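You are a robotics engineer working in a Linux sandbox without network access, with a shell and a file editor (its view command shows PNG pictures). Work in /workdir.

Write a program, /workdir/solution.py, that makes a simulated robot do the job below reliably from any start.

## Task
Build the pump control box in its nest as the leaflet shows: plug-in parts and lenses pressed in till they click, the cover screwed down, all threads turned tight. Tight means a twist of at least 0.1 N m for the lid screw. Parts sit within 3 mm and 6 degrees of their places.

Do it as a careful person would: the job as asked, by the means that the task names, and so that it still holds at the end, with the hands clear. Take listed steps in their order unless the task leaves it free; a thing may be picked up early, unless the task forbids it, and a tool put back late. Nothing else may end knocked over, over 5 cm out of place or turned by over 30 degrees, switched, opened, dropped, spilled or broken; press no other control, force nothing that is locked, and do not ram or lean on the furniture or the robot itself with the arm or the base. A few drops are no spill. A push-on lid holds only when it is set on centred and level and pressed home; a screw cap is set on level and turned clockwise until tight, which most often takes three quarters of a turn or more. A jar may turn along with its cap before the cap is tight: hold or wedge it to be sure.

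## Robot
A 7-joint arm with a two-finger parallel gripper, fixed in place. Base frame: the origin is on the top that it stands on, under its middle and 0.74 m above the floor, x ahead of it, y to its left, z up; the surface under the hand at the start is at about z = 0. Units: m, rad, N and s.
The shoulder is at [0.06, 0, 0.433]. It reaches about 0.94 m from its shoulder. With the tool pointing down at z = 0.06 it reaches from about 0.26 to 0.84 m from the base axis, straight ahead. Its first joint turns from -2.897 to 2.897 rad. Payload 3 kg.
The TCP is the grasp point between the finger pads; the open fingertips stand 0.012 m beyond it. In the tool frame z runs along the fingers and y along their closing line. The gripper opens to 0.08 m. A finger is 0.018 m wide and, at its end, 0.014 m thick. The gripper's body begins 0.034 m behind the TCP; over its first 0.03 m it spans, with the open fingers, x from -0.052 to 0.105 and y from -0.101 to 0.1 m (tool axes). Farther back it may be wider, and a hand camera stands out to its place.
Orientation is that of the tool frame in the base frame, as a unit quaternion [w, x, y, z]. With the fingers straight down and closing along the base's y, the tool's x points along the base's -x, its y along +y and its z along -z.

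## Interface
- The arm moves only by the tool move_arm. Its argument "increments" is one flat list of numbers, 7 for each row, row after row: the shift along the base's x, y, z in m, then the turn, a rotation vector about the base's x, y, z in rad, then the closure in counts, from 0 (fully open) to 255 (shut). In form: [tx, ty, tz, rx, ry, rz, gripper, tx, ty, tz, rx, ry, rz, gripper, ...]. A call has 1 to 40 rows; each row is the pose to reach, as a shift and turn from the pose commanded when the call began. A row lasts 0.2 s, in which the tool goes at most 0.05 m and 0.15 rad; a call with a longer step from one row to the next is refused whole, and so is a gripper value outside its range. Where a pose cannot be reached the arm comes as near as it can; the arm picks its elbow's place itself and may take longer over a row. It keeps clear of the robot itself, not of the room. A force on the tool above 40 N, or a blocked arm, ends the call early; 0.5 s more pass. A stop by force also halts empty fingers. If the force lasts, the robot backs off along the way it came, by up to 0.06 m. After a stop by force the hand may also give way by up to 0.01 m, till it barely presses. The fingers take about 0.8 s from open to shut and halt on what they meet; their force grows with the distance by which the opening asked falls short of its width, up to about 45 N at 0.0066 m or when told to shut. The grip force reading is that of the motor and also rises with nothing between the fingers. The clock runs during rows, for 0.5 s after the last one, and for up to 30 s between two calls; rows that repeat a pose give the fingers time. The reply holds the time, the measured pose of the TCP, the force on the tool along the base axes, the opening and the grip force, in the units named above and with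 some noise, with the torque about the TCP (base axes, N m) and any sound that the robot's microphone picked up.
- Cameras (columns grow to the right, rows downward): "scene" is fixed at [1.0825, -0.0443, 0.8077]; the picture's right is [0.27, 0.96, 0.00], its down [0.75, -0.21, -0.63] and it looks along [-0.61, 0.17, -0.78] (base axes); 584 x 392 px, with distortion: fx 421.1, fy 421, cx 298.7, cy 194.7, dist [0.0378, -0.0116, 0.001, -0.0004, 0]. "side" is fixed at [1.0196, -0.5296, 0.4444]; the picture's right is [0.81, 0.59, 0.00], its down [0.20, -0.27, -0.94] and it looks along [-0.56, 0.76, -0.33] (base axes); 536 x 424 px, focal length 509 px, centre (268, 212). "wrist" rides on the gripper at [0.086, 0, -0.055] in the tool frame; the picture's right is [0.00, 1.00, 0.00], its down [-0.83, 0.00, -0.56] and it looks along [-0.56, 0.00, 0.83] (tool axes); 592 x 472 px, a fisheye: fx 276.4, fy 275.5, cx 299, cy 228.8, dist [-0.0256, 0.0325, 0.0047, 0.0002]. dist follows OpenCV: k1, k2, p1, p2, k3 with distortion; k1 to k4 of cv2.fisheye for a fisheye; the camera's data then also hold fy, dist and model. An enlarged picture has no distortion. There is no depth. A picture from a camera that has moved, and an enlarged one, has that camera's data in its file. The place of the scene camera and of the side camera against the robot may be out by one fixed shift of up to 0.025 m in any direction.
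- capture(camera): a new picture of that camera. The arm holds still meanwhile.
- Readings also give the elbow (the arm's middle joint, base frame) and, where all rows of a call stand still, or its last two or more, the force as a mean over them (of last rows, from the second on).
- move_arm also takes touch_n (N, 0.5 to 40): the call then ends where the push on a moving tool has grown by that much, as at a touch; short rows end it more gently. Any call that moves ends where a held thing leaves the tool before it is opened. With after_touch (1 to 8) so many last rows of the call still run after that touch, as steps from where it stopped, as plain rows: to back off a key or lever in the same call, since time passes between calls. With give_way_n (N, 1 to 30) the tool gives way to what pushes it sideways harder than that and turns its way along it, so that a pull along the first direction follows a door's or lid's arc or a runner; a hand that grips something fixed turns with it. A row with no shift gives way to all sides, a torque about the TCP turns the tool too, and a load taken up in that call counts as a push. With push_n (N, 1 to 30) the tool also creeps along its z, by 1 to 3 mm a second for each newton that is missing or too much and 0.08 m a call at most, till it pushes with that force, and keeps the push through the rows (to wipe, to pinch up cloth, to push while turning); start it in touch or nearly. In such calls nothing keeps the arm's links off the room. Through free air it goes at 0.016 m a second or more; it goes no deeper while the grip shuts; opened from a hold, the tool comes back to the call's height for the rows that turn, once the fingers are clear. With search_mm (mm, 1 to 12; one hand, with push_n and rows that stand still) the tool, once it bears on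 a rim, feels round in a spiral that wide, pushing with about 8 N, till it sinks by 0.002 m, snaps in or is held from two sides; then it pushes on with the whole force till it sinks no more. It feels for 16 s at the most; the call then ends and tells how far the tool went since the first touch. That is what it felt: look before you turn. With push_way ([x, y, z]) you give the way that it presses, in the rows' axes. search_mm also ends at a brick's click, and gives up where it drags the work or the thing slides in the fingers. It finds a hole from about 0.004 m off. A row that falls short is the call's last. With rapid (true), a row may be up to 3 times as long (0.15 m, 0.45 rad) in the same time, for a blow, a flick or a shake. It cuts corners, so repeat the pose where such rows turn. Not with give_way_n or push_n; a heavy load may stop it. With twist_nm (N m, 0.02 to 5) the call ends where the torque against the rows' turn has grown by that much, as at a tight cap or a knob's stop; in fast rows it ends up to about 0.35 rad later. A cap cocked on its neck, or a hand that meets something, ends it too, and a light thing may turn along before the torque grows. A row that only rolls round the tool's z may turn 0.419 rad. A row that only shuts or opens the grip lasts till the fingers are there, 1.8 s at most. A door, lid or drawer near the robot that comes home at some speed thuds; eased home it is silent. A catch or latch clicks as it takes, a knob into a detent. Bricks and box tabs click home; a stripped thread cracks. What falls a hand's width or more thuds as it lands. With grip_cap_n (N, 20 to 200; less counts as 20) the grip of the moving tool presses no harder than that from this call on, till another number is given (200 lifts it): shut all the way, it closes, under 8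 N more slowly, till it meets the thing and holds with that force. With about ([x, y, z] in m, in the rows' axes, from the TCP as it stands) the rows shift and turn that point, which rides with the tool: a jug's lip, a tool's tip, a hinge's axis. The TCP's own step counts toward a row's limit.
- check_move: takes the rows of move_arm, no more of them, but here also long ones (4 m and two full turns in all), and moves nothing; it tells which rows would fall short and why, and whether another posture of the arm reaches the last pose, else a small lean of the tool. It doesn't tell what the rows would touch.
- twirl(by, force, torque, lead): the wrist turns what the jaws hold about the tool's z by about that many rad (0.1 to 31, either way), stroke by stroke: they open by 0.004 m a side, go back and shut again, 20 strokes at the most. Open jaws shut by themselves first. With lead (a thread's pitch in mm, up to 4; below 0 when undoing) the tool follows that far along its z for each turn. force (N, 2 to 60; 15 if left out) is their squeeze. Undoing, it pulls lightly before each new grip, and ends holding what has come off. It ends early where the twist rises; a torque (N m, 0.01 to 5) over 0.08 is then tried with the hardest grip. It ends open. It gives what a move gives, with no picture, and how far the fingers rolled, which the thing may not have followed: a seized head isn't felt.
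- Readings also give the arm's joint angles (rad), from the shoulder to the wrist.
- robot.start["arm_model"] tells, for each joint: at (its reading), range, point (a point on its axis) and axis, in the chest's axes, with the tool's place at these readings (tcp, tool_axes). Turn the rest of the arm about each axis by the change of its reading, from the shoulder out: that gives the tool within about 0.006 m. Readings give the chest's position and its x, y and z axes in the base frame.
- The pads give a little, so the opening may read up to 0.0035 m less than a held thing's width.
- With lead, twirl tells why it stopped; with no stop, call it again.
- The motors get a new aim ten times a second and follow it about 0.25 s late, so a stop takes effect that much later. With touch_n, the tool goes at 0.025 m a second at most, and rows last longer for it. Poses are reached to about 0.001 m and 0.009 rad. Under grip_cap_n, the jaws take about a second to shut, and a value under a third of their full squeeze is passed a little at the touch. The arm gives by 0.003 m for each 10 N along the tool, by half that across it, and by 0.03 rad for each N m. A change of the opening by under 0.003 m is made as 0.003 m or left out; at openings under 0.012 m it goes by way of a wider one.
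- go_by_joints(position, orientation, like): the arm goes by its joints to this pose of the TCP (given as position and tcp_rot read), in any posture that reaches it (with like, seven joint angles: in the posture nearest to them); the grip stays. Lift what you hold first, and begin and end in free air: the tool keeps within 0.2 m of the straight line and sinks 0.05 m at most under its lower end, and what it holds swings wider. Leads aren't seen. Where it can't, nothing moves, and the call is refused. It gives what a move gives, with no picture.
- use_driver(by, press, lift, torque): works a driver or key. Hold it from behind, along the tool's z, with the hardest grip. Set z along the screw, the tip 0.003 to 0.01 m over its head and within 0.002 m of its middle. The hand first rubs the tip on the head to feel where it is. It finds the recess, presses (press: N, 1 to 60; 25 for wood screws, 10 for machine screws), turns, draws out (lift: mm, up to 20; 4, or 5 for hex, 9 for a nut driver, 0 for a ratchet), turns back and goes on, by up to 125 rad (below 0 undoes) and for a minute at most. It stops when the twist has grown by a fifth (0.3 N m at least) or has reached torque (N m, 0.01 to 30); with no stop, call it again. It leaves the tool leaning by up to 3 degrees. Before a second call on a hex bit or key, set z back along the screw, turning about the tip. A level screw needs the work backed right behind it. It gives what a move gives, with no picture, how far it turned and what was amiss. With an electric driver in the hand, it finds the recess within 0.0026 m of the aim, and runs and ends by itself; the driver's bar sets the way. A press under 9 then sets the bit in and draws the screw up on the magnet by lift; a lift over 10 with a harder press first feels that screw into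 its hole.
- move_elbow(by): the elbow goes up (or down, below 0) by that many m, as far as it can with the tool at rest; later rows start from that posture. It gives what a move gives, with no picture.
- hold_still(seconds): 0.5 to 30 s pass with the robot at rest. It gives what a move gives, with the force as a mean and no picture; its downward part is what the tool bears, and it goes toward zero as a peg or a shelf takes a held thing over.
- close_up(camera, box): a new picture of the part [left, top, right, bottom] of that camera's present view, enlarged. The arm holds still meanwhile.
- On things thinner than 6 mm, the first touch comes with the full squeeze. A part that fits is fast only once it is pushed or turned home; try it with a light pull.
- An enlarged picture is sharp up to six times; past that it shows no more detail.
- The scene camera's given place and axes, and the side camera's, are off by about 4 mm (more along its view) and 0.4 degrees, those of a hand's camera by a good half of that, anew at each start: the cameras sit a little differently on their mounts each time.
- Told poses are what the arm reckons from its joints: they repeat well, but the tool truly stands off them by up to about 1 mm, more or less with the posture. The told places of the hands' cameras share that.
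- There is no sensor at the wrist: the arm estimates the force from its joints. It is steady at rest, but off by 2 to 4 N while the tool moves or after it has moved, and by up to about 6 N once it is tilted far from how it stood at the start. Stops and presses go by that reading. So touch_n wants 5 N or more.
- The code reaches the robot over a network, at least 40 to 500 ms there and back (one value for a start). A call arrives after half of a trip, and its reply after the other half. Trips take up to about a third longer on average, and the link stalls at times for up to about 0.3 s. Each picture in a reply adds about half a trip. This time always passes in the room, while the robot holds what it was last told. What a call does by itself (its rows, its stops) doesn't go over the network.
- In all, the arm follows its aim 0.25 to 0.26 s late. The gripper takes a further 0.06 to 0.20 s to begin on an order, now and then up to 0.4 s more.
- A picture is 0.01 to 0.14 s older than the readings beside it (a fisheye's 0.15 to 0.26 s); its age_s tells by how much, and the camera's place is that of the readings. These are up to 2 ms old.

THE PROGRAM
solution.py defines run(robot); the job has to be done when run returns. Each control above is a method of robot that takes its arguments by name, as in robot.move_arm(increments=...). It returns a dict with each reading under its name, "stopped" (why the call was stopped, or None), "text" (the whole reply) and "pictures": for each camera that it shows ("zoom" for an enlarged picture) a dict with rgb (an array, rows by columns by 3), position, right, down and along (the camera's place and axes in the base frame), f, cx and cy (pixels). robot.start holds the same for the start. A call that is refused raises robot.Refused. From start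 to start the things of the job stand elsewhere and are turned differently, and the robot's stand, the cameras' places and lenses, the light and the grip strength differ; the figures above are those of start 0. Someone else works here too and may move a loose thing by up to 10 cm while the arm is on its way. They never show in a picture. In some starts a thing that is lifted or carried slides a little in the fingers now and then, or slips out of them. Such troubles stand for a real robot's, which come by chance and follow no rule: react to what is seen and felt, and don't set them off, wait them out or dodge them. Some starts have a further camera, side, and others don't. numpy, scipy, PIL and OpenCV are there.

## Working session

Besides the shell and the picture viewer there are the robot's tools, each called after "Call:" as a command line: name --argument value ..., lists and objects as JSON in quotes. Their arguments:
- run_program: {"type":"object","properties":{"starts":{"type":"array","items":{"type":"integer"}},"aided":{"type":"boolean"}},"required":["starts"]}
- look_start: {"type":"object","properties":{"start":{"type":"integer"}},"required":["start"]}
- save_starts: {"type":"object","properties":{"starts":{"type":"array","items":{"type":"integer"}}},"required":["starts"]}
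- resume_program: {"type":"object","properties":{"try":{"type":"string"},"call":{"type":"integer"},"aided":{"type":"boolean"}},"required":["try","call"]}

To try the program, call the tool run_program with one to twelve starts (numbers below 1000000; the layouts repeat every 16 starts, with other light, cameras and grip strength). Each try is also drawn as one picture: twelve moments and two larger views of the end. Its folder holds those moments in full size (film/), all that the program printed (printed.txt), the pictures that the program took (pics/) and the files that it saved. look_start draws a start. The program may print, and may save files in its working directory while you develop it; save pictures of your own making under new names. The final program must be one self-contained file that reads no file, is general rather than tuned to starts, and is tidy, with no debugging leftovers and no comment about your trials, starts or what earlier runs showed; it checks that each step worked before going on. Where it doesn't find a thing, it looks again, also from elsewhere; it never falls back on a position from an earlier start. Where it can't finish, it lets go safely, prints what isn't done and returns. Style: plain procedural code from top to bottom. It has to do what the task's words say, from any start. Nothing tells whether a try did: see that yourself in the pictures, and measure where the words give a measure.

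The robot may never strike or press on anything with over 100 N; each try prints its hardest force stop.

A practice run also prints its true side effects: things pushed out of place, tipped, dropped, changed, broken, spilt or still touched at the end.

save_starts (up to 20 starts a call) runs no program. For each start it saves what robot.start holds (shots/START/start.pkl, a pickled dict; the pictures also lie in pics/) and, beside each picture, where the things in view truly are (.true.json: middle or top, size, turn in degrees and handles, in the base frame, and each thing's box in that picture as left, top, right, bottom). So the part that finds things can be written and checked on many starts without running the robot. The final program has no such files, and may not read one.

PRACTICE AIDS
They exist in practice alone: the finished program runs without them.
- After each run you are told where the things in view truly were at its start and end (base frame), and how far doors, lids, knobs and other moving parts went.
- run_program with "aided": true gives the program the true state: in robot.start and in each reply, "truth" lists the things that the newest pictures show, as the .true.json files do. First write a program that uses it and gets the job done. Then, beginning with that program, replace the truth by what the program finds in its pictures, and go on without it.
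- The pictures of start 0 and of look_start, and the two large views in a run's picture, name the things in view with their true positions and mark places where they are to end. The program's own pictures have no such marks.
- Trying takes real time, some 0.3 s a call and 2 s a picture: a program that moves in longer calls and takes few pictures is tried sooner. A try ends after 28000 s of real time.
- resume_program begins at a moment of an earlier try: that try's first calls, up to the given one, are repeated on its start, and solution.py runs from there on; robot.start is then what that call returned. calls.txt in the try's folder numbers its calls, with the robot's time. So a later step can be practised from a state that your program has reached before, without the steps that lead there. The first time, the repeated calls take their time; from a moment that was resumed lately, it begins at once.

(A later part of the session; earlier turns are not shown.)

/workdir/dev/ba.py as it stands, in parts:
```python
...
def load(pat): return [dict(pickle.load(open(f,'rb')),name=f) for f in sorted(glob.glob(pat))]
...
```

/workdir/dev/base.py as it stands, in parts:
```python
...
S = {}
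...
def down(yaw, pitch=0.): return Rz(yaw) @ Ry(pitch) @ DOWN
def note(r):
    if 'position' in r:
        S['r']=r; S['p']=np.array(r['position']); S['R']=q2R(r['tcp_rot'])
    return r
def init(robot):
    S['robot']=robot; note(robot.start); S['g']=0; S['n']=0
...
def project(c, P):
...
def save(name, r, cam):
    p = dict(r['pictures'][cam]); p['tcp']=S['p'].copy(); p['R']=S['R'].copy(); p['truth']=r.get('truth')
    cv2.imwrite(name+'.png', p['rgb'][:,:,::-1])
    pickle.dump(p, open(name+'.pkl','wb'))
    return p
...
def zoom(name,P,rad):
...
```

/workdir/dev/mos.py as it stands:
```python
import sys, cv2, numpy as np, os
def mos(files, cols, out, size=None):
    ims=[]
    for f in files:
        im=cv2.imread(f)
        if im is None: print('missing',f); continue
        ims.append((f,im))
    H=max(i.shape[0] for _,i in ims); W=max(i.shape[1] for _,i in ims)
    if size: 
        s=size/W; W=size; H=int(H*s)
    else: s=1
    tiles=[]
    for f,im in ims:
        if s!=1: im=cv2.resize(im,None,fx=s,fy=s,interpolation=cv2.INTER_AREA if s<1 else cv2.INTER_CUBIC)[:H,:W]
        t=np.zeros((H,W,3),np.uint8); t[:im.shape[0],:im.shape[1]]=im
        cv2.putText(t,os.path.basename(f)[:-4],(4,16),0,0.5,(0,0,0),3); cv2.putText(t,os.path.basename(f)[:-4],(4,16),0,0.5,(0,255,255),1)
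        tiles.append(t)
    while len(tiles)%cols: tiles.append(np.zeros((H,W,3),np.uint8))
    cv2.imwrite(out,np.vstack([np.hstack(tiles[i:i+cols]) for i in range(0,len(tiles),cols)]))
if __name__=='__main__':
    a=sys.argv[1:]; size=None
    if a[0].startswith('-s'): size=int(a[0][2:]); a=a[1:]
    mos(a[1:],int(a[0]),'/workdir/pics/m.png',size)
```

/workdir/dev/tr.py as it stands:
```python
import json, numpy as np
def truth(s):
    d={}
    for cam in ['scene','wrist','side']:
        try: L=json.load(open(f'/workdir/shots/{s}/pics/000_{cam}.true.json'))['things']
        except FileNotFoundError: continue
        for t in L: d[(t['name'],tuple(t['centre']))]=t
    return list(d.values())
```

View /workdir/pics/leaflet.png

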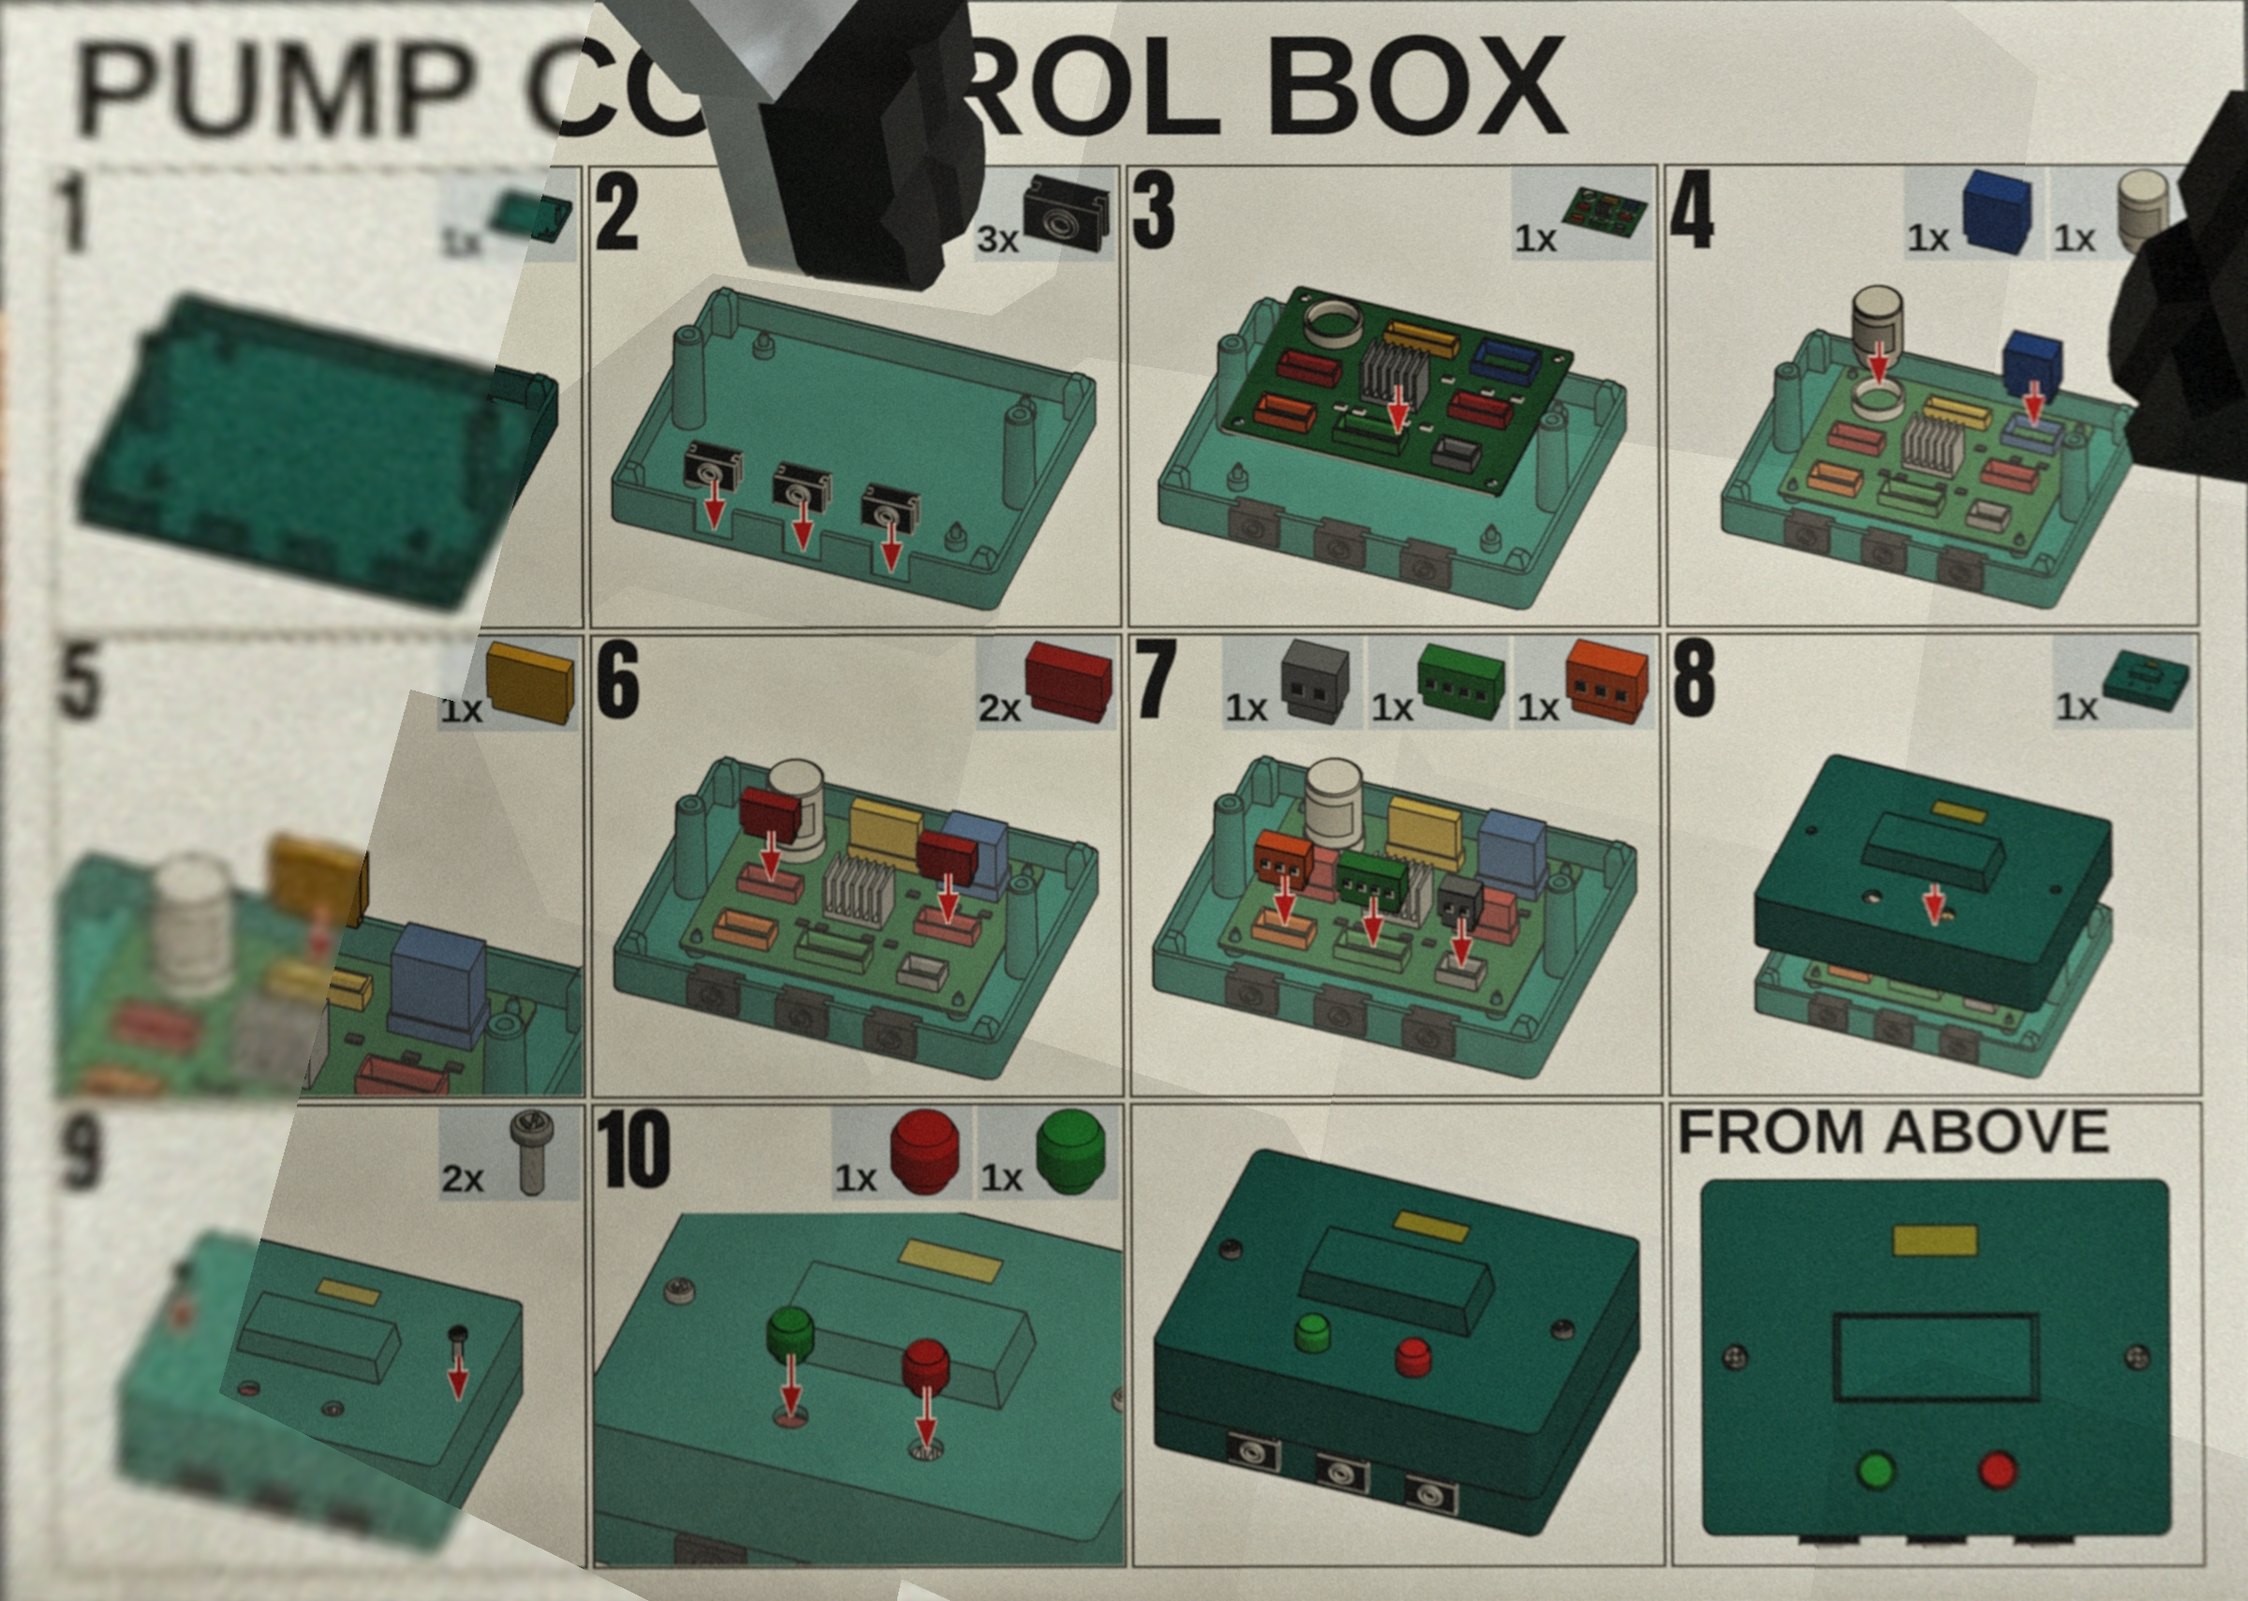

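```bash
cd /workdir; python3 - <<'E'
import sys; sys.path.insert(0,'dev')
from tr import *
ab={'cable grommet':'G','control board':'B','control box cover':'COV','mains plug':'mains','motor plug':'motor','sensor plug':'sens','fuse carrier':'F','motor relay':'rel','program module':'mod','plug-in capacitor':'cap'}
for s in range(16):
    T=truth(s)
    print(s,' '.join(f"{ab[t['name']]}({t['centre'][0]*1e3:.0f},{t['centre'][1]*1e3:.0f},{t.get('turn_deg',t.get('turn',0)):.0f})" for t in T if t['name'] in ab))
print(truth(0)[0], truth(0)[3])
E
python3 dev/mos.py -s584 3 shots/{0,1,9,12,13,14}/pics/000_scene.png; cat dev/e4.py
```

```text
0 G(391,80,0) G(252,163,0) G(177,58,0) B(207,342,0) COV(-39,327,0) mains(649,135,0) motor(575,79,0) sens(754,242,0) F(792,140,0) F(860,191,0) rel(637,234,0) mod(576,142,0) cap(727,130,0)
1 G(322,-48,0) G(276,-46,0) G(291,29,0) B(383,78,0) COV(245,284,0) mains(609,-278,0) motor(448,-347,0) sens(597,-476,0) F(561,-494,0) F(709,-452,0) rel(438,-283,0) mod(500,-336,0) cap(732,-244,0)
2 G(401,135,0) G(255,172,0) G(191,127,0) B(232,275,0) COV(8,404,0) mains(611,164,0) motor(668,192,0) sens(628,50,0) F(684,123,0) F(844,99,0) rel(607,252,0) mod(614,124,0) cap(760,230,0)
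3 G(331,120,0) G(262,87,0) G(222,139,0) B(212,284,0) COV(-23,390,0) mains(648,156,0) motor(624,107,0) sens(751,213,0) F(724,130,0) F(851,92,0) rel(628,258,0) mod(699,247,0) cap(782,128,0)
4 G(383,137,0) G(233,204,0) G(171,149,0) B(213,302,0) COV(-33,328,0) mains(607,259,0) motor(573,69,0) sens(752,187,0) F(681,197,0) F(825,125,0) rel(657,346,0) mod(727,328,0) cap(657,119,0)
5 G(355,112,0) G(215,258,0) G(238,210,0) B(227,343,0) COV(-11,399,0) mains(666,200,0) motor(547,114,0) sens(675,252,0) F(788,209,0) F(870,163,0) rel(610,253,0) mod(725,238,0) cap(628,139,0)
6 G(336,89,0) G(247,167,0) G(170,181,0) B(209,278,0) COV(-31,375,0) mains(529,70,0) motor(674,83,0) sens(750,98,0) F(832,102,0) F(827,149,0) rel(622,225,0) mod(699,359,0) cap(629,127,0)
7 G(335,146,0) G(318,102,0) G(228,86,0) B(214,299,0) COV(-10,375,0) mains(604,132,0) motor(673,167,0) sens(751,143,0) F(824,158,0) F(740,173,0) rel(544,112,0) mod(684,240,0) cap(781,247,0)
8 G(293,-174,0) G(248,-69,0) G(255,43,0) B(364,73,0) COV(261,265,0) mains(507,-338,0) motor(551,-365,0) sens(734,-363,0) F(629,-459,0) F(719,-414,0) rel(478,-292,0) mod(647,-302,0) cap(711,-204,0)
9 G(268,185,0) G(327,115,0) G(213,103,0) B(201,287,0) COV(-12,269,0) mains(647,182,0) motor(586,55,0) sens(740,264,0) F(721,134,0) F(845,185,0) rel(622,231,0) mod(742,232,0) cap(789,357,0)
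10 G(337,103,0) G(208,143,0) G(194,90,0) B(212,276,0) COV(-38,345,0) mains(517,142,0) motor(584,67,0) sens(636,120,0) F(739,101,0) F(870,184,0) rel(610,234,0) mod(684,149,0) cap(793,352,0)
11 G(281,125,0) G(237,62,0) G(180,93,0) B(222,303,0) COV(-8,364,0) mains(606,155,0) motor(636,258,0) sens(712,139,0) F(720,232,0) F(804,193,0) rel(569,114,0) mod(671,178,0) cap(729,346,0)
12 G(351,127,0) G(234,156,0) G(274,81,0) B(212,284,0) COV(-9,318,0) mains(565,71,0) motor(616,56,0) sens(709,215,0) F(714,68,0) F(864,174,0) rel(626,144,0) mod(613,235,0) cap(757,120,0)
13 G(291,109,0) G(336,127,0) G(204,100,0) B(203,305,0) COV(-39,303,0) mains(537,75,0) motor(596,91,0) sens(671,263,0) F(701,52,0) F(878,187,0) rel(606,355,0) mod(730,352,0) cap(776,148,0)
14 G(240,-146,0) G(217,48,0) G(357,94,0) B(245,140,0) COV(137,330,0) mains(489,-251,0) motor(554,-179,0) sens(481,-311,0) F(664,-300,0) F(711,-419,0) rel(377,-211,0) mod(539,-215,0) cap(535,-343,0)
15 G(281,-86,0) G(230,-57,0) G(227,22,0) B(338,77,0) COV(230,266,0) mains(404,-299,0) motor(451,-371,0) sens(637,-360,0) F(667,-504,0) F(607,-462,0) rel(606,-272,0) mod(768,-240,0) cap(714,-367,0)
{'name': 'cable grommet', 'centre': [0.391, 0.08, 0.009], 'size': [0.026, 0.011, 0.018], 'yaw': -12.0, 'tilt': 0, 'foot_top_z': [0.0, 0.018], 'box': [178, 269, 191, 283]} {'name': 'control board', 'centre': [0.207, 0.342, 0.014], 'size': [0.15, 0.114, 0.028], 'yaw': -4.0, 'tilt': 0, 'foot_top_z': [0.0, 0.028], 'box': [170, 209, 243, 235]}
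def zs(name,cam,P,rad):
    c=S['robot'].start['pictures'][cam]; d=np.linalg.norm(np.array(P)-c['position']); half=c['f']*rad/d
    u,v=project(c,P)[0]; H,W=c['rgb'].shape[:2]
    r=note(S['robot'].close_up(camera=cam, box=[int(max(0,u-half)),int(max(0,v-half)),int(min(W,u+half)),int(min(H,v+half))]))
    return save(name,r,'zoom')
def run(robot):
    init(robot)
    c=robot.start['pictures']['side']['position']
    P=np.array([0.55,0.12,0.3]); a=np.arctan2(*(P-c)[1::-1])
    print(a)
    for k,y in enumerate((a-np.pi,a-np.pi/2,a-3*np.pi/2)):
        y=(y+1.6)%(2*np.pi)-1.6
        go(P,down(y),hold=1); zs(f'h{k}','side',P+[0,0,0.11],0.17); zs(f'hf{k}','side',P+[0,0,0.02],0.06)
    go(P,down(0.3),g=255,hold=4); zs('hf3','side',P+[0,0,0.02],0.06); cap('closed'); zoom('closed_z',P,0.03)
    go(P,g=0,hold=4); zoom('open_z',P,0.06)
    for g in (64,128,192,220): go(P,g=g,hold=4)
    go(P,g=0)
    go([0.33,0.15,0.3],down(3.1)); zoom('pl0',[0.147,0.2,0.1],0.08)
    go([0.15,0.32,0.25],down(3.6)); zoom('pl1',[0.147,0.2,0.1],0.08)
    go([0.15,0.32,0.25],down(4.4)); zoom('pl2',[0.147,0.2,0.1],0.08)
    zs('pl3','side',[0.1,0.1,0.06],0.2)
    zs('dr','side',[0.85,0.3,0.12],0.14)
    zs('dr1','scene',[0.85,0.3,0.12],0.14)
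    print(robot.check_move(increments=[0.8,0,-0.2,0,0,0,0])['text'])
    print(robot.check_move(increments=[0.1,0,0,0,0,0,0]))
```

View /workdir/pics/m.png

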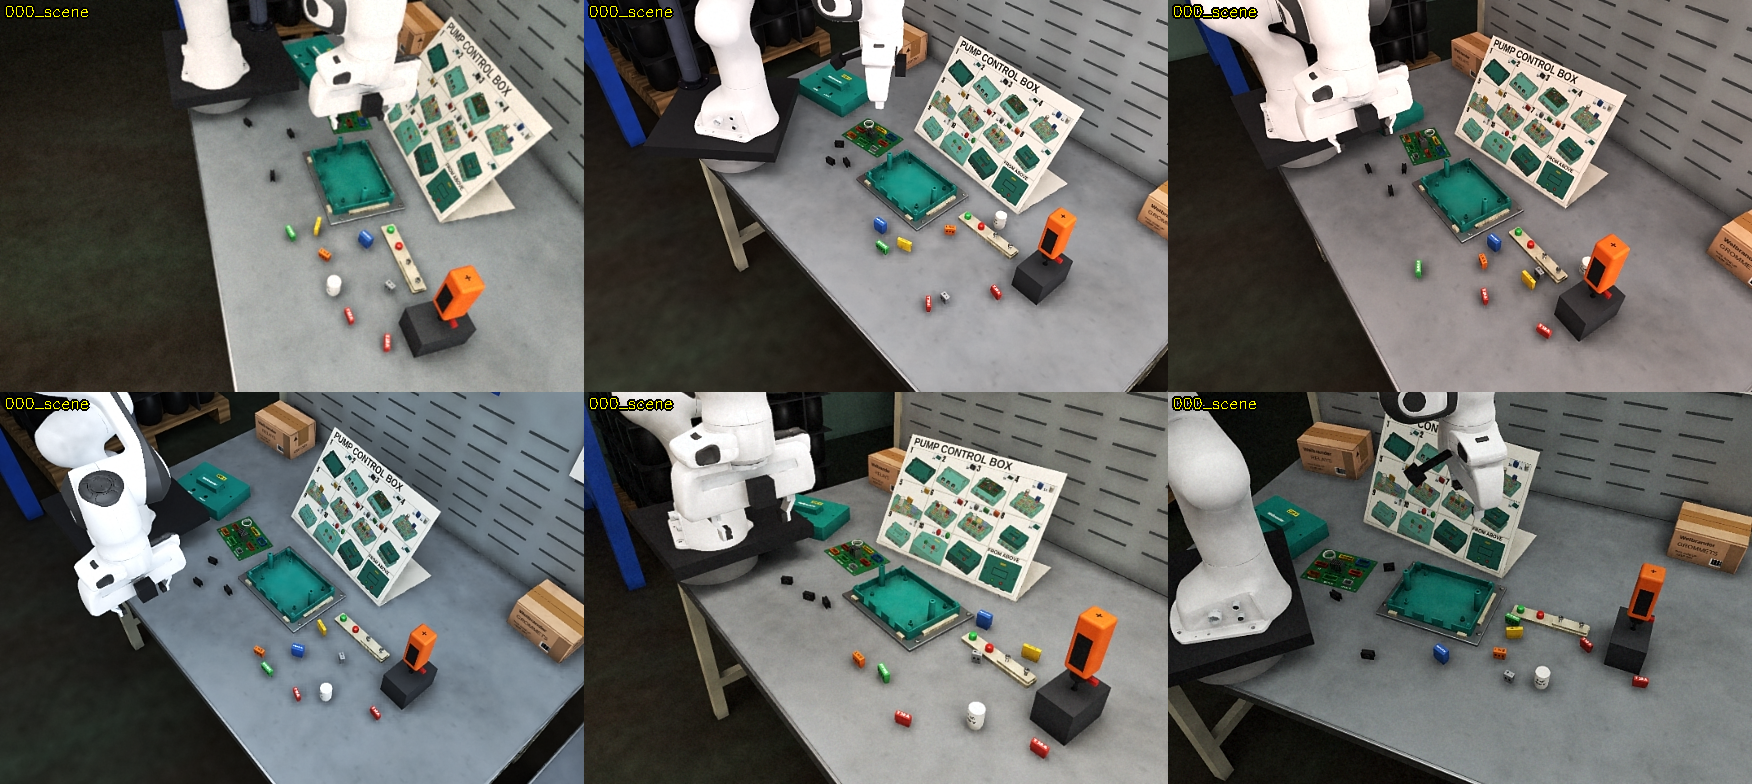

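```bash
cd /workdir; python3 dev/m3.py; python3 dev/m1.py | grep -v '^[0-9]'; python3 - <<'E'
import sys; sys.path.insert(0,'dev')
from tr import *
for t in truth(13): print(t['name'],t['centre'],t['yaw'])
import pickle
s=pickle.load(open('shots/13/start.pkl','rb')); print({k:v for k,v in s.items() if k not in('pictures','text')})
E
```

```text
mains [0.06 0.06 1.21 9.14] [26.34 12.14 24.04  7.05  3.66  3.2   1.35] 0.059 0.95
motor [-0.5   0.18  1.49  2.77] [33.01 12.08 23.68  6.72  2.96  3.24  1.24] 0.032 1.0
fuse [-0.52 -0.3   1.49 -3.56] [27.9  10.03 23.08  6.77  2.9   3.04  1.21] 0.048 0.95
sensor [-0.08  0.24  1.4  -2.73] [19.27 11.67 23.72  6.42  3.42  2.48  1.33] 0.05 0.99
module [0.07 0.25 1.74 0.49] [34.81  7.89 30.46  6.42  3.01  2.91  1.25] 0.027 0.99
relay [-0.81 -0.27  0.99 -0.68] [29.01 16.96 35.17  7.22  4.25  2.95  1.17] 0.038 1.0
cap [ 0.06 -0.13  0.17 70.7 ] [28.02 42.31  7.27 22.53  0.31] 0.061 1.0
grom [ 0.27  0.19  0.1  -7.7 ] [25.92 10.9  17.72  3.92 20.5 ] 0.046 0.96
lens [ -0.15   0.05  -0.01 111.15] [16.76  9.8  18.77 14.11 21.9 ] 0.079 0.98
screw [ -0.26  -0.09  -0.32 -17.39] [10.82 24.37 25.87  9.43  6.05 13.93] 0.055 0.99
[  1.94  -1.9   -2.4   -5.77  -1.16  -4.13 202.1  304.94  -0.67 -31.24   0.8   -1.5   11.07   2.    -0.09  30.29  67.98  50.06   5.98  31.99 149.77 113.65] 0.13390094893013338 0.5419621749408984
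[449.22 264.82   0.     1.42  31.09 200.03 151.91  69.85  85.93  12.1    5.22   2.95  20.99  45.92  13.16   6.    19.4   68.    58.07 -41.92   9.78] 0.1568834255023211 0.5501274426508072
cable grommet [0.291, 0.109, 0.009] 29.0
cable grommet [0.336, 0.127, 0.009] -12.0
cable grommet [0.204, 0.1, 0.009] 41.0
control board [0.203, 0.305, 0.014] -2.0
control box cover [-0.039, 0.303, 0.029] 26.0
mains plug [0.537, 0.075, 0.013] -1.0
motor plug [0.596, 0.091, 0.013] -14.0
sensor plug [0.671, 0.263, 0.013] 32.0
fuse carrier [0.701, 0.052, 0.012] 26.0
fuse carrier [0.878, 0.187, 0.012] 8.0
motor relay [0.606, 0.355, 0.018] 13.0
program module [0.73, 0.352, 0.016] 17.0
plug-in capacitor [0.776, 0.148, 0.022] 0.0
green lamp lens [0.625, 0.3, 0.014] 0.0
red lamp lens [0.67, 0.3, 0.014] 0.0
lid screw [0.715, 0.3, 0.016] 0.0
{'stopped': None, 't': 0.0, 'position': [0.4806, -0.0652, 0.3324], 'tcp_rot': [0.0, 0.0, 1.0, 0.0], 'contact_force': [0.0, 0.0, 0.0], 'ft_torque': [0.0, 0.0, 0.0], 'finger_gap': 0.08, 'grasp_force': 0.1, 'joint angles': [0.058, -0.223, -0.216, 2.594, -0.068, 0.766, -0.103], 'elbow': [0.0701, -0.017, 0.7591], 'chest position': [0.0, -0.0001, 0.433], 'chest axes': [[1.0, 0.0, 0.0], [0.0, 1.0, 0.0], [0.0, 0.0, 1.0]], 'arm_model': {'at': [0.05812, -0.2227, -0.21555, 2.59408, -0.06877, 0.7669, -0.10332], 'range': [[-2.86234, 2.86234], [-1.72788, 1.72788], [-2.86234, 2.86234], [0.10472, 3.03687], [-2.86234, 2.86234], [-0.57596, 3.12414], [-3.64774, 2.07694]], 'point': [[0.06, 0.0, 0.0], [0.06, 0.0, 0.0], [-0.0097, -0.004, 0.3082], [0.0698, -0.0171, 0.326], [0.3931, -0.0562, 0.1065], [0.3931, -0.0562, 0.1065], [0.4806, -0.0653, -0.0005]], 'axis': [[0.0, 0.0, 1.0], [-0.058, 0.9983, 0.0], [-0.2206, -0.0128, 0.9753], [0.1516, 0.9873, 0.0473], [0.6899, -0.0715, -0.7203],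 [0.1026, 0.9947, -0.0005], [-0.0004, -0.0004, -1.0]], 'slides': [False, False, False, False, False, False, False], 'tcp': [0.4806, -0.0654, -0.1005], 'tool_axes': [[-1.0, -0.0006, 0.0004], [-0.0006, 1.0, -0.0004], [-0.0004, -0.0004, -1.0]]}}
```

```bash
cd /workdir; cat >> dev/base.py <<'E'

# ---- commanded-pose tracking helpers
def sync(): S['cp']=S['p'].copy(); S['cR']=S['R'].copy()
def mv(p=None,R=None,g=None,step=0.045,hold=0,tag='',**kw):
    if 'cp' not in S: sync()
    p=S['cp'] if p is None else np.array(p,float); R=S['cR'] if R is None else R
    if g is not None: S['g']=g
    d=p-S['cp']; rv=Rot.from_matrix(R@S['cR'].T).as_rotvec()
    n=max(1,int(np.ceil(max(np.linalg.norm(d)/step,np.linalg.norm(rv)/0.14))))
    rows=[list(d*(i+1)/n)+list(rv*(i+1)/n)+[S['g']] for i in range(n)]; rows+=[rows[-1]]*hold
    r=note(S['robot'].move_arm(increments=[float(x) for row in rows for x in row],**kw))
    S['cp']=p.copy(); S['cR']=R
    show(tag,r,p,R)
    if r['stopped'] or 'push_n' in kw or 'give_way_n' in kw: S['cp']=S['p'].copy()
    return r
KN=('position','tcp_rot','contact_force','ft_torque','finger_gap','grasp_force','joint angles','elbow','chest position','chest axes','t','text','pictures','stopped','truth')
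def show(tag,r,p=None,R=None):
    ex={k:v for k,v in r.items() if k not in KN and not k.startswith('joints allow')}
    print(f"{tag:8s} t={r['t']:.0f} p",(S['p']*1e3).round(1),'dp',None if p is None else ((S['p']-p)*1e3).round(1),'dr',None if R is None else (Rot.from_matrix(S['R']@R.T).as_rotvec()*1e3).round(0),'F',r['contact_force'],'T',r['ft_torque'],'gap',r['finger_gap'],r['grasp_force'],'STOP' if r['stopped'] else '',r['stopped'] or '',ex or '')
    for l in r['text'].split('\n'):
        if ':' not in l[:22] and l.strip() and not l.startswith('joints allow'): print('     |',l)
def G(w): return float(np.clip(255*(1-w/0.08),0,255))
def mm(*a): return np.array(a,float)*1e-3
def zs(name,cam,P,rad):
    c=S['robot'].start['pictures'][cam] if 'cams' not in S else S['cams'][cam]; d=np.linalg.norm(np.array(P)-c['position']); half=c['f']*rad/d
    u,v=project(c,P)[0]; H,W=c['rgb'].shape[:2]
    r=note(S['robot'].close_up(camera=cam, box=[int(max(0,u-half)),int(max(0,v-half)),int(min(W,u+half)),int(min(H,v+half))]))
    return save(name,r,'zoom')
E
cat > dev/e5.py <<'E'
def run(robot):
    init(robot)
    BX=mm(449.2,264.8,0)
    mv(mm(440,90,60),down(0),g=255)
    mv(mm(440,90,20)); r=mv(mm(440,90,5),step=0.002,touch_n=5,tag='table'); print(r['text'])
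    mv(hold=2,tag='still')
    mv(mm(440,90,80))
    for k,(x,y,a,nx,how) in enumerate([(335.6,127.2,-12.4,0,'touch'),(290.4,109,29,46,'push')]):
        R=down(np.radians(a))
        mv(mm(x,y,80),R,g=G(0.03)); mv(mm(x,y,30)); mv(mm(x,y,18),tag='down')
        r=mv(g=255,grip_cap_n=20,tag='grip')
        if k==0: print(r['text'])
        mv(mm(x,y,80),tag='lift'); zoom(f'held{k}',S['p'],0.03)
        T=BX+mm(nx,-74.5,0)
        mv(T+mm(0,0,80),down(0)); mv(T+mm(0,0,53),hold=2,tag='above'); zoom(f'ab{k}',S['p']+mm(0,0,-15),0.03); zs(f'abs{k}','side',S['p']+mm(0,0,-15),0.04)
        if how=='touch':
            r=mv(T+mm(0,0,28),step=0.002,touch_n=8,tag='insert'); mv(hold=2)
        else:
            r=mv(hold=14,push_n=8,tag='push');print(r['text']); mv(hold=2)
        zoom(f'in{k}',S['p']+mm(0,0,-8),0.03)
        mv(g=G(0.022),tag='open'); mv(T+mm(0,0,80)); zoom(f'out{k}',T+mm(0,0,25),0.03); zs(f'outs{k}','side',T+mm(0,0,25),0.04)
E
cat dev/base.py dev/e5.py > solution.py
```

```text
(no output)
```

Call:
run_program --starts '[13]'

```text
start 13: the program ran to its end; ended at 58 s after 39 calls; force stops 0; side effects: none; picture: runs/007_start13/film.png
truly, at the start (base frame, m): cable grommet middle [0.291, 0.109, 0.009], turned 29.0 degrees; cable grommet middle [0.336, 0.127, 0.009], turned -12.0 degrees; cable grommet middle [0.204, 0.1, 0.009], turned 41.0 degrees; control board middle [0.203, 0.305, 0.014], turned -2.0 degrees; control box cover middle [-0.039, 0.303, 0.029], turned 26.0 degrees; mains plug middle [0.537, 0.075, 0.013], turned -1.0 degrees; motor plug middle [0.596, 0.091, 0.013], turned -14.0 degrees; sensor plug middle [0.671, 0.263, 0.013], turned 32.0 degrees; fuse carrier middle [0.701, 0.052, 0.012], turned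 26.0 degrees; fuse carrier middle [0.878, 0.187, 0.012], turned 8.0 degrees; motor relay middle [0.606, 0.355, 0.018], turned 13.0 degrees; program module middle [0.73, 0.352, 0.016], turned 17.0 degrees; plug-in capacitor middle [0.776, 0.148, 0.022], turned 0.0 degrees; green lamp lens middle [0.625, 0.3, 0.014], turned 0.0 degrees; red lamp lens middle [0.67, 0.3, 0.014], turned 0.0 degrees; lid screw middle [0.715, 0.3, 0.016], turned 0.0 degrees
truly, at the end (base frame, m): cable grommet middle [0.496, 0.19, 0.023], turned 0.0 degrees; cable grommet middle [0.45, 0.191, 0.023], turned 0.0 degrees; cable grommet middle [0.204, 0.1, 0.009], turned 41.0 degrees; control board middle [0.203, 0.305, 0.014], turned -2.0 degrees; control box cover middle [-0.039, 0.303, 0.029], turned 26.0 degrees; mains plug middle [0.537, 0.075, 0.013], turned -1.0 degrees; motor plug middle [0.596, 0.091, 0.013], turned -14.0 degrees; sensor plug middle [0.671, 0.263, 0.013], turned 32.0 degrees; fuse carrier middle [0.701, 0.052, 0.012], turned 26.0 degrees; fuse carrier middle [0.878, 0.187, 0.012], turned 8.0 degrees; motor relay middle [0.606, 0.355, 0.018], turned 13.0 degrees; program module middle [0.73, 0.352, 0.016], turned 17.0 degrees; plug-in capacitor middle [0.776, 0.148, 0.022], turned 0.0 degrees; green lamp lens middle [0.625, 0.3, 0.014], turned 0.0 degrees; red lamp lens middle [0.67, 0.3, 0.014], turned 0.0 degrees; lid screw middle [0.715, 0.3, 0.016], turned 0.0 degrees
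4, 0.23]}
         t=32 p [448.2 190.9  80. ] dp [-1.   0.6  0. ] dr [4. 2. 2.] F [2.8, 0.5, 1.6] T [0.01, 0.11, -0.11] gap 0.0215 0.1   
out0 [238, 189, 356, 307] 1323.3 306.2 197.1 (592, 592, 3)
         t=35 p [289.1 109.6  80. ] dp [-1.3  0.6  0. ] dr [4. 1. 3.] F [0.5, 0.5, 1.6] T [0.12, 0.03, -0.25] gap 0.0296 0.0   
         t=36 p [290.9 109.4  29.8] dp [ 0.5  0.4 -0.2] dr [1. 2. 1.] F [1.4, 0.4, 0.8] T [0.12, -0.07, -0.07] gap 0.0296 0.0   
down     t=38 p [289.9 108.7  18.2] dp [-0.5 -0.3  0.2] dr [1. 2. 1.] F [1.3, -1.6, 0.6] T [0.38, 0.09, -0.04] gap 0.0296 0.0   
grip     t=40 p [289.4 109.   17.9] dp [-1.   0.  -0.1] dr [-1. -2.  1.] F [-0.7, 0.3, 1.3] T [0.19, -0.16, -0.04] gap 0.0105 21.4   {'mean force': [-0.4, 0.14, 1.16]}
lift     t=42 p [289.1 109.1  80. ] dp [-1.3  0.1  0. ] dr [-1. -4.  1.] F [0.7, 0.3, -0.2] T [0.17, -0.1, -0.08] gap 0.0105 21.6   
held1 [217, 258, 380, 420] 776.3 297.8 -82.7 (592, 592, 3)
         t=44 p [495.2 190.6  79.9] dp [ 0.   0.3 -0.1] dr [-4.  6. -4.] F [0.3, 0.4, 2.0] T [0.1, -0.2, -0.07] gap 0.0105 21.6   
above    t=46 p [494.8 190.6  52.8] dp [-0.4  0.3 -0.2] dr [-2.  4.  0.] F [-0.1, 0.3, 1.3] T [0.12, -0.2, 0.05] gap 0.0105 20.7   {'mean force': [0.22, 0.37, 1.05]}
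ab1 [224, 234, 373, 383] 939.1 298.0 -18.0 (592, 592, 3)
push     t=52 p [494.9 190.6  34. ] dp [ -0.3   0.3 -19. ] dr [-2.  4.  0.] F [1.7, 1.7, 0.4] T [-0.03, 0.17, -0.08] gap 0.0105 21.3   {'mean force': [1.35, 0.33, 1.93]}
t: 51.6
position: [0.4949, 0.1906, 0.034]
tcp_rot: [-0.002, 0.0, 1.0, -0.001]
contact_force: [1.7, 1.7, 0.4]
mean force: [1.35, 0.33, 1.93]
ft_torque: [-0.03, 0.17, -0.08]
finger_gap: 0.0105
grasp_force: 21.3
joint angles: [0.49, 0.723, -0.035, 2.325, 0.227, 0.099, 0.237]
elbow: [0.3, 0.1251, 0.6159]
joints allow a turn about the tool's z of: [2.443, -4.887]
chest position: [0.0, -0.0001, 0.433]
chest axes: [[1.0, 0.0, 0.0], [0.0, 1.0, 0.0], [0.0, 0.0, 1.0]]
         t=53 p [494.9 190.7  34. ] dp [0.  0.1 0. ] dr [-2.  4.  0.] F [1.7, 1.5, 0.3] T [-0.02, 0.14, -0.07] gap 0.0105 20.9   {'mean force': [1.71, 1.55, 0.3]}
in1 [221, 244, 376, 400] 859.1 297.8 -47.8 (592, 592, 3)
open     t=55 p [494.9 190.7  34. ] dp [0.  0.1 0. ] dr [-2.  4.  0.] F [1.8, 1.7, 0.4] T [-0.04, 0.15, -0.07] gap 0.0222 0.0   {'mean force': [1.78, 1.68, 0.41]}
         t=57 p [494.7 190.2  80.4] dp [-0.5 -0.1  0.4] dr [0. 2. 0.] F [-0.3, 0.3, 1.1] T [0.07, -0.06, 0.0] gap 0.0222 0.0   
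out1 [240, 188, 358, 306] 1326.0 295.8 201.7 (592, 592, 3)
```

```bash
cd /workdir; head -48 runs/007_start13/printed.txt | cut -c1-260; python3 dev/mos.py -s400 4 runs/007_start13/{held0,ab0,abs0,in0,out0,outs0,out1,outs1}.png
```

```text
         t=2 p [439.8  90.2  60.2] dp [-0.2  0.2  0.2] dr [-2.  2. -4.] F [0.0, 1.8, 2.2] T [-0.02, -0.18, 0.01] gap 0.0 33.7   
         t=4 p [440.1  89.6  19.9] dp [ 0.1 -0.4 -0.1] dr [ 0.  2. -2.] F [2.0, 1.0, 1.2] T [0.18, 0.07, -0.09] gap 0.0 33.1   
table    t=6 p [439.6  89.6  12.4] dp [-0.4 -0.4  7.4] dr [ 0.  2. -2.] F [0.9, -0.8, 3.3] T [0.22, -0.02, -0.01] gap 0.0 33.2 STOP stopped in row 6: the force on the tool changed by as much as was asked; the commanded pose now lies on the row's line, as far a
t: 6.0
position: [0.4396, 0.0896, 0.0124]
tcp_rot: [-0.001, 0.001, 1.0, 0.0]
contact_force: [0.9, -0.8, 3.3]
ft_torque: [0.22, -0.02, -0.01]
finger_gap: 0.0
grasp_force: 33.2
joint angles: [0.23, 0.738, 0.028, 2.539, 0.134, -0.136, 0.12]
elbow: [0.326, 0.065, 0.611]
joints allow a turn about the tool's z of: [2.967, -5.061]
chest position: [0.0, -0.0001, 0.433]
chest axes: [[1.0, 0.0, 0.0], [0.0, 1.0, 0.0], [0.0, 0.0, 1.0]]
stopped in row 6: the force on the tool changed by as much as was asked; the commanded pose now lies on the row's line, as far along as the tool got
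still    t=8 p [439.6  89.6  12.4] dp [0. 0. 0.] dr [ 0.  2. -2.] F [0.9, -0.8, 2.8] T [0.22, 0.01, -0.02] gap 0.0 33.3   {'mean force': [0.82, -0.8, 2.88]}
         t=9 p [440.5  89.9  80. ] dp [ 0.5 -0.1  0. ] dr [ 0.  2. -2.] F [0.9, -1.1, 3.2] T [0.14, 0.03, -0.14] gap 0.0 33.3   
         t=11 p [335.6 126.7  79.7] dp [ 0.  -0.5 -0.3] dr [ 2. -4. -0.] F [2.7, 1.6, 0.1] T [0.02, 0.19, -0.11] gap 0.03 0.1   
         t=12 p [335.5 127.2  29.6] dp [-0.1  0.  -0.4] dr [ 2. -0.  4.] F [1.3, 1.1, 1.3] T [0.06, 0.07, -0.09] gap 0.03 0.1   
down     t=13 p [335.6 127.7  17.4] dp [ 0.   0.5 -0.6] dr [ 2. -0.  4.] F [0.5, 2.5, 2.7] T [-0.14, -0.08, 0.02] gap 0.03 0.2   
grip     t=16 p [335.6 127.7  17.6] dp [ 0.   0.5 -0.4] dr [ 2. -0.  4.] F [0.6, 2.6, 2.7] T [-0.12, -0.09, 0.01] gap 0.0105 20.8   {'mean force': [0.57, 2.58, 2.67]}
t: 15.5
position: [0.3356, 0.1277, 0.0176]
tcp_rot: [0.0, 0.106, 0.994, 0.001]
contact_force: [0.6, 2.6, 2.7]
mean force: [0.57, 2.58, 2.67]
ft_torque: [-0.12, -0.09, 0.01]
finger_gap: 0.0105
grasp_force: 20.8
joint angles: [0.326, 0.74, 0.152, 2.758, 0.284, -0.367, 0.384]
elbow: [0.3152, 0.099, 0.611]
joints allow a turn about the tool's z of: [2.443, -5.411]
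chest position: [0.0, -0.0001, 0.433]
chest axes: [[1.0, 0.0, 0.0], [0.0, 1.0, 0.0], [0.0, 0.0, 1.0]]
lift     t=17 p [335.9 127.4  79.9] dp [ 0.3  0.2 -0.1] dr [ 2. -0.  4.] F [0.0, -0.5, -0.5] T [0.19, -0.11, -0.18] gap 0.0105 20.9   
held0 [217, 258, 380, 420] 776.3 297.8 -82.7 (592, 592, 3)
         t=20 p [449.9 190.6  79.6] dp [ 0.7  0.3 -0.4] dr [4. 4. 4.] F [-0.6, 0.7, 1.6] T [-0.16, -0.23, -0.1] gap 0.0105 21.1   
above    t=21 p [449.  190.7  52.7] dp [-0.2  0.4 -0.3] dr [4. 2. 2.] F [1.6, -0.6, 1.3] T [0.24, -0.06, -0.09] gap 0.0105 21.0   {'mean force': [1.61, -0.41, 0.91]}
ab0 [224, 234, 373, 383] 939.1 298.0 -18.0 (592, 592, 3)
insert   t=27 p [450.  190.2  31.3] dp [ 0.8 -0.1  3.3] dr [4. 2. 2.] F [-0.3, -0.4, 0.7] T [0.19, -0.2, 0.0] gap 0.0105 20.7 STOP stopped in row 13: the force on the tool changed by as much as was asked; the commanded pose now lies on the row's line, as far a
         t=28 p [450.  190.2  31.3] dp [0. 0. 0.] dr [4. 2. 2.] F [-0.3, -0.3, 0.7] T [0.19, -0.19, 0.0] gap 0.0105 21.0   {'mean force': [-0.33, -0.41, 0.79]}
in0 [221, 244, 376, 400] 859.1 297.8 -47.8 (592, 592, 3)
open     t=30 p [449.7 190.3  31.3] dp [-0.3  0.1  0. ] dr [4. 2. 2.] F [0.7, 0.4, 0.1] T [0.12, -0.13, 0.0] gap 0.0215 0.0   {'mean force': [0.47, 0.04, 0.23]}
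         t=32 p [448.2 190.9  80. ] dp [-1.   0.6  0. ] dr [4. 2. 2.] F [2.8, 0.5, 1.6] T [0.01, 0.11, -0.11] gap 0.0215 0.1   
out0 [238, 189, 356, 307] 1323.3 306.2 197.1 (592, 592, 3)
         t=35 p [289.1 109.6  80. ] dp [-1.3  0.6  0. ] dr [4. 1. 3.] F [0.5, 0.5, 1.6] T [0.12, 0.03, -0.25] gap 0.0296 0.0   
         t=36 p [290.9 109.4  29.8] dp [ 0.5  0.4 -0.2] dr [1. 2. 1.] F [1.4, 0.4, 0.8] T [0.12, -0.07, -0.07] gap 0.0296 0.0   
```

View /workdir/pics/m.png

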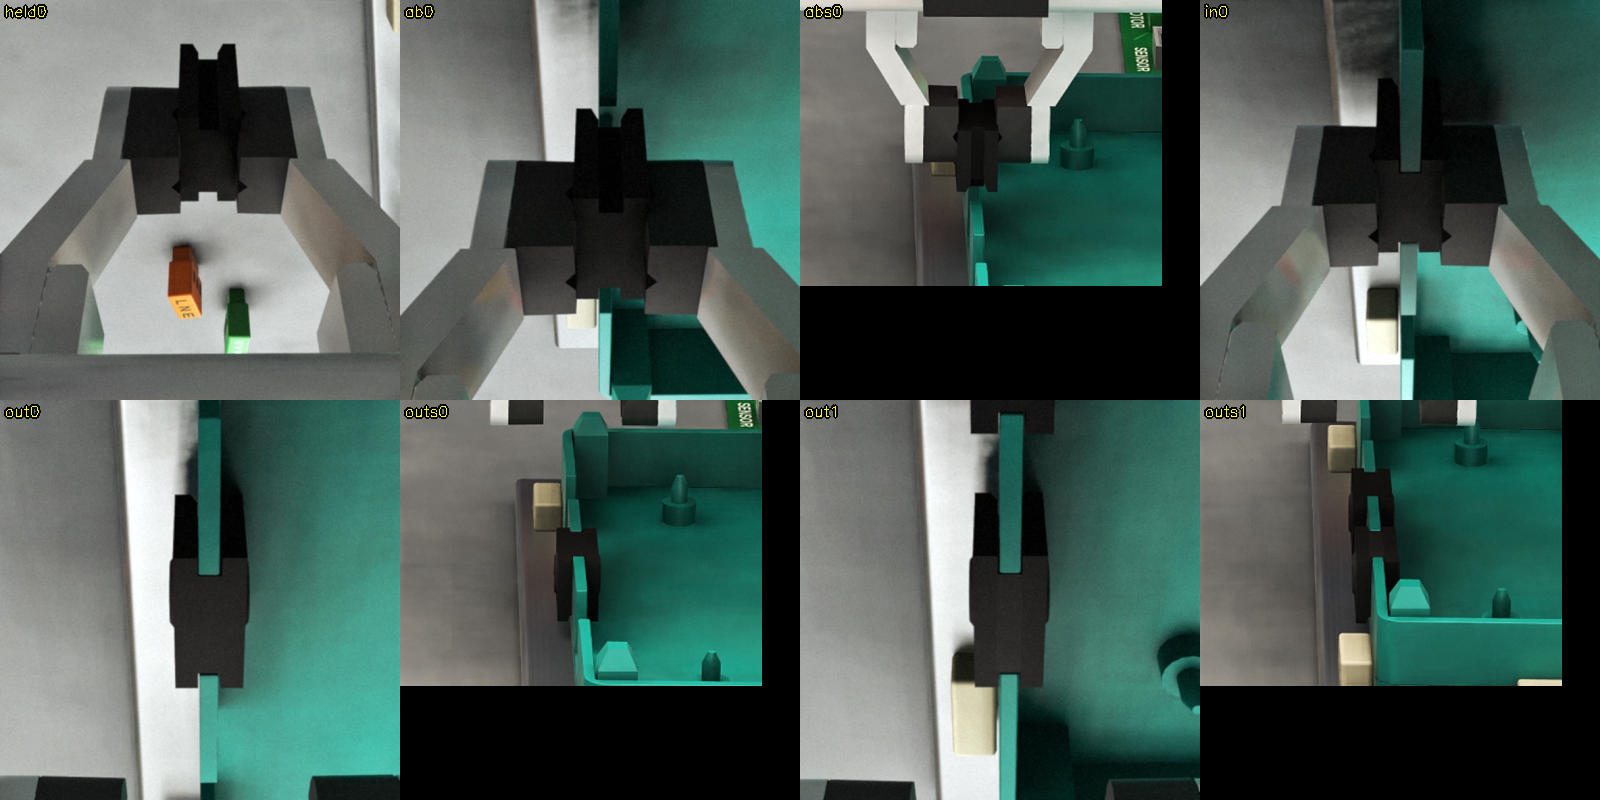

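```bash
cd /workdir; cat > dev/e6.py <<'E'
def run(robot):
    init(robot)
    def raw(d,n=1,hold=0,tag='',**kw):
        p0=S['p'].copy(); R0=S['R'].copy(); d=np.array(d,float)*1e-3
        rows=[list(d*(i+1)/n)+[0,0,0,0] for i in range(n)]; rows+=[rows[-1]]*hold
        r=note(robot.move_arm(increments=[float(x) for q in rows for x in q],**kw))
        print(tag,d*1e3,n,hold,'err',((S['p']-p0-d)*1e3).round(1),'rot',(Rot.from_matrix(S['R']@R0.T).as_rotvec()*1e3).round(0),r['contact_force'])
    mv(mm(450,200,200),down(0))
    for i in range(5): raw([0,0,-10])
    for i in range(5): raw([0,0,-10],n=5)
    mv(mm(450,200,200),down(0))
    for i in range(4): raw([0,0,-10],n=5,hold=3)
    for i in range(4): raw([0,0,-10],n=3,touch_n=10,tag='touch')
    mv(mm(450,200,200),down(0))
    for i in range(5): raw([0,0,-2])
    for i in range(3): raw([0,0,0],hold=3)
    for i in range(5): raw([0.4,0,0])
    for i in range(5): raw([-0.4,0,0])
    for i in range(5): raw([0,0.4,0])
    for i in range(5): raw([0,-0.8,0])
    for i in range(4): raw([0,0,0],n=3,push_n=8,tag='push')
    T=mm(460,210,150)
    for k in range(5):
        mv(T+mm(20*np.cos(k),20*np.sin(k),30),down(0))
        for i in range(5):
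            raw((T-S['p'])*1e3,tag='servo')
        print('  final',(S['p']-T)*1e3); sync()
E
cat dev/base.py dev/e6.py > solution.py
```

```text
(no output)
```

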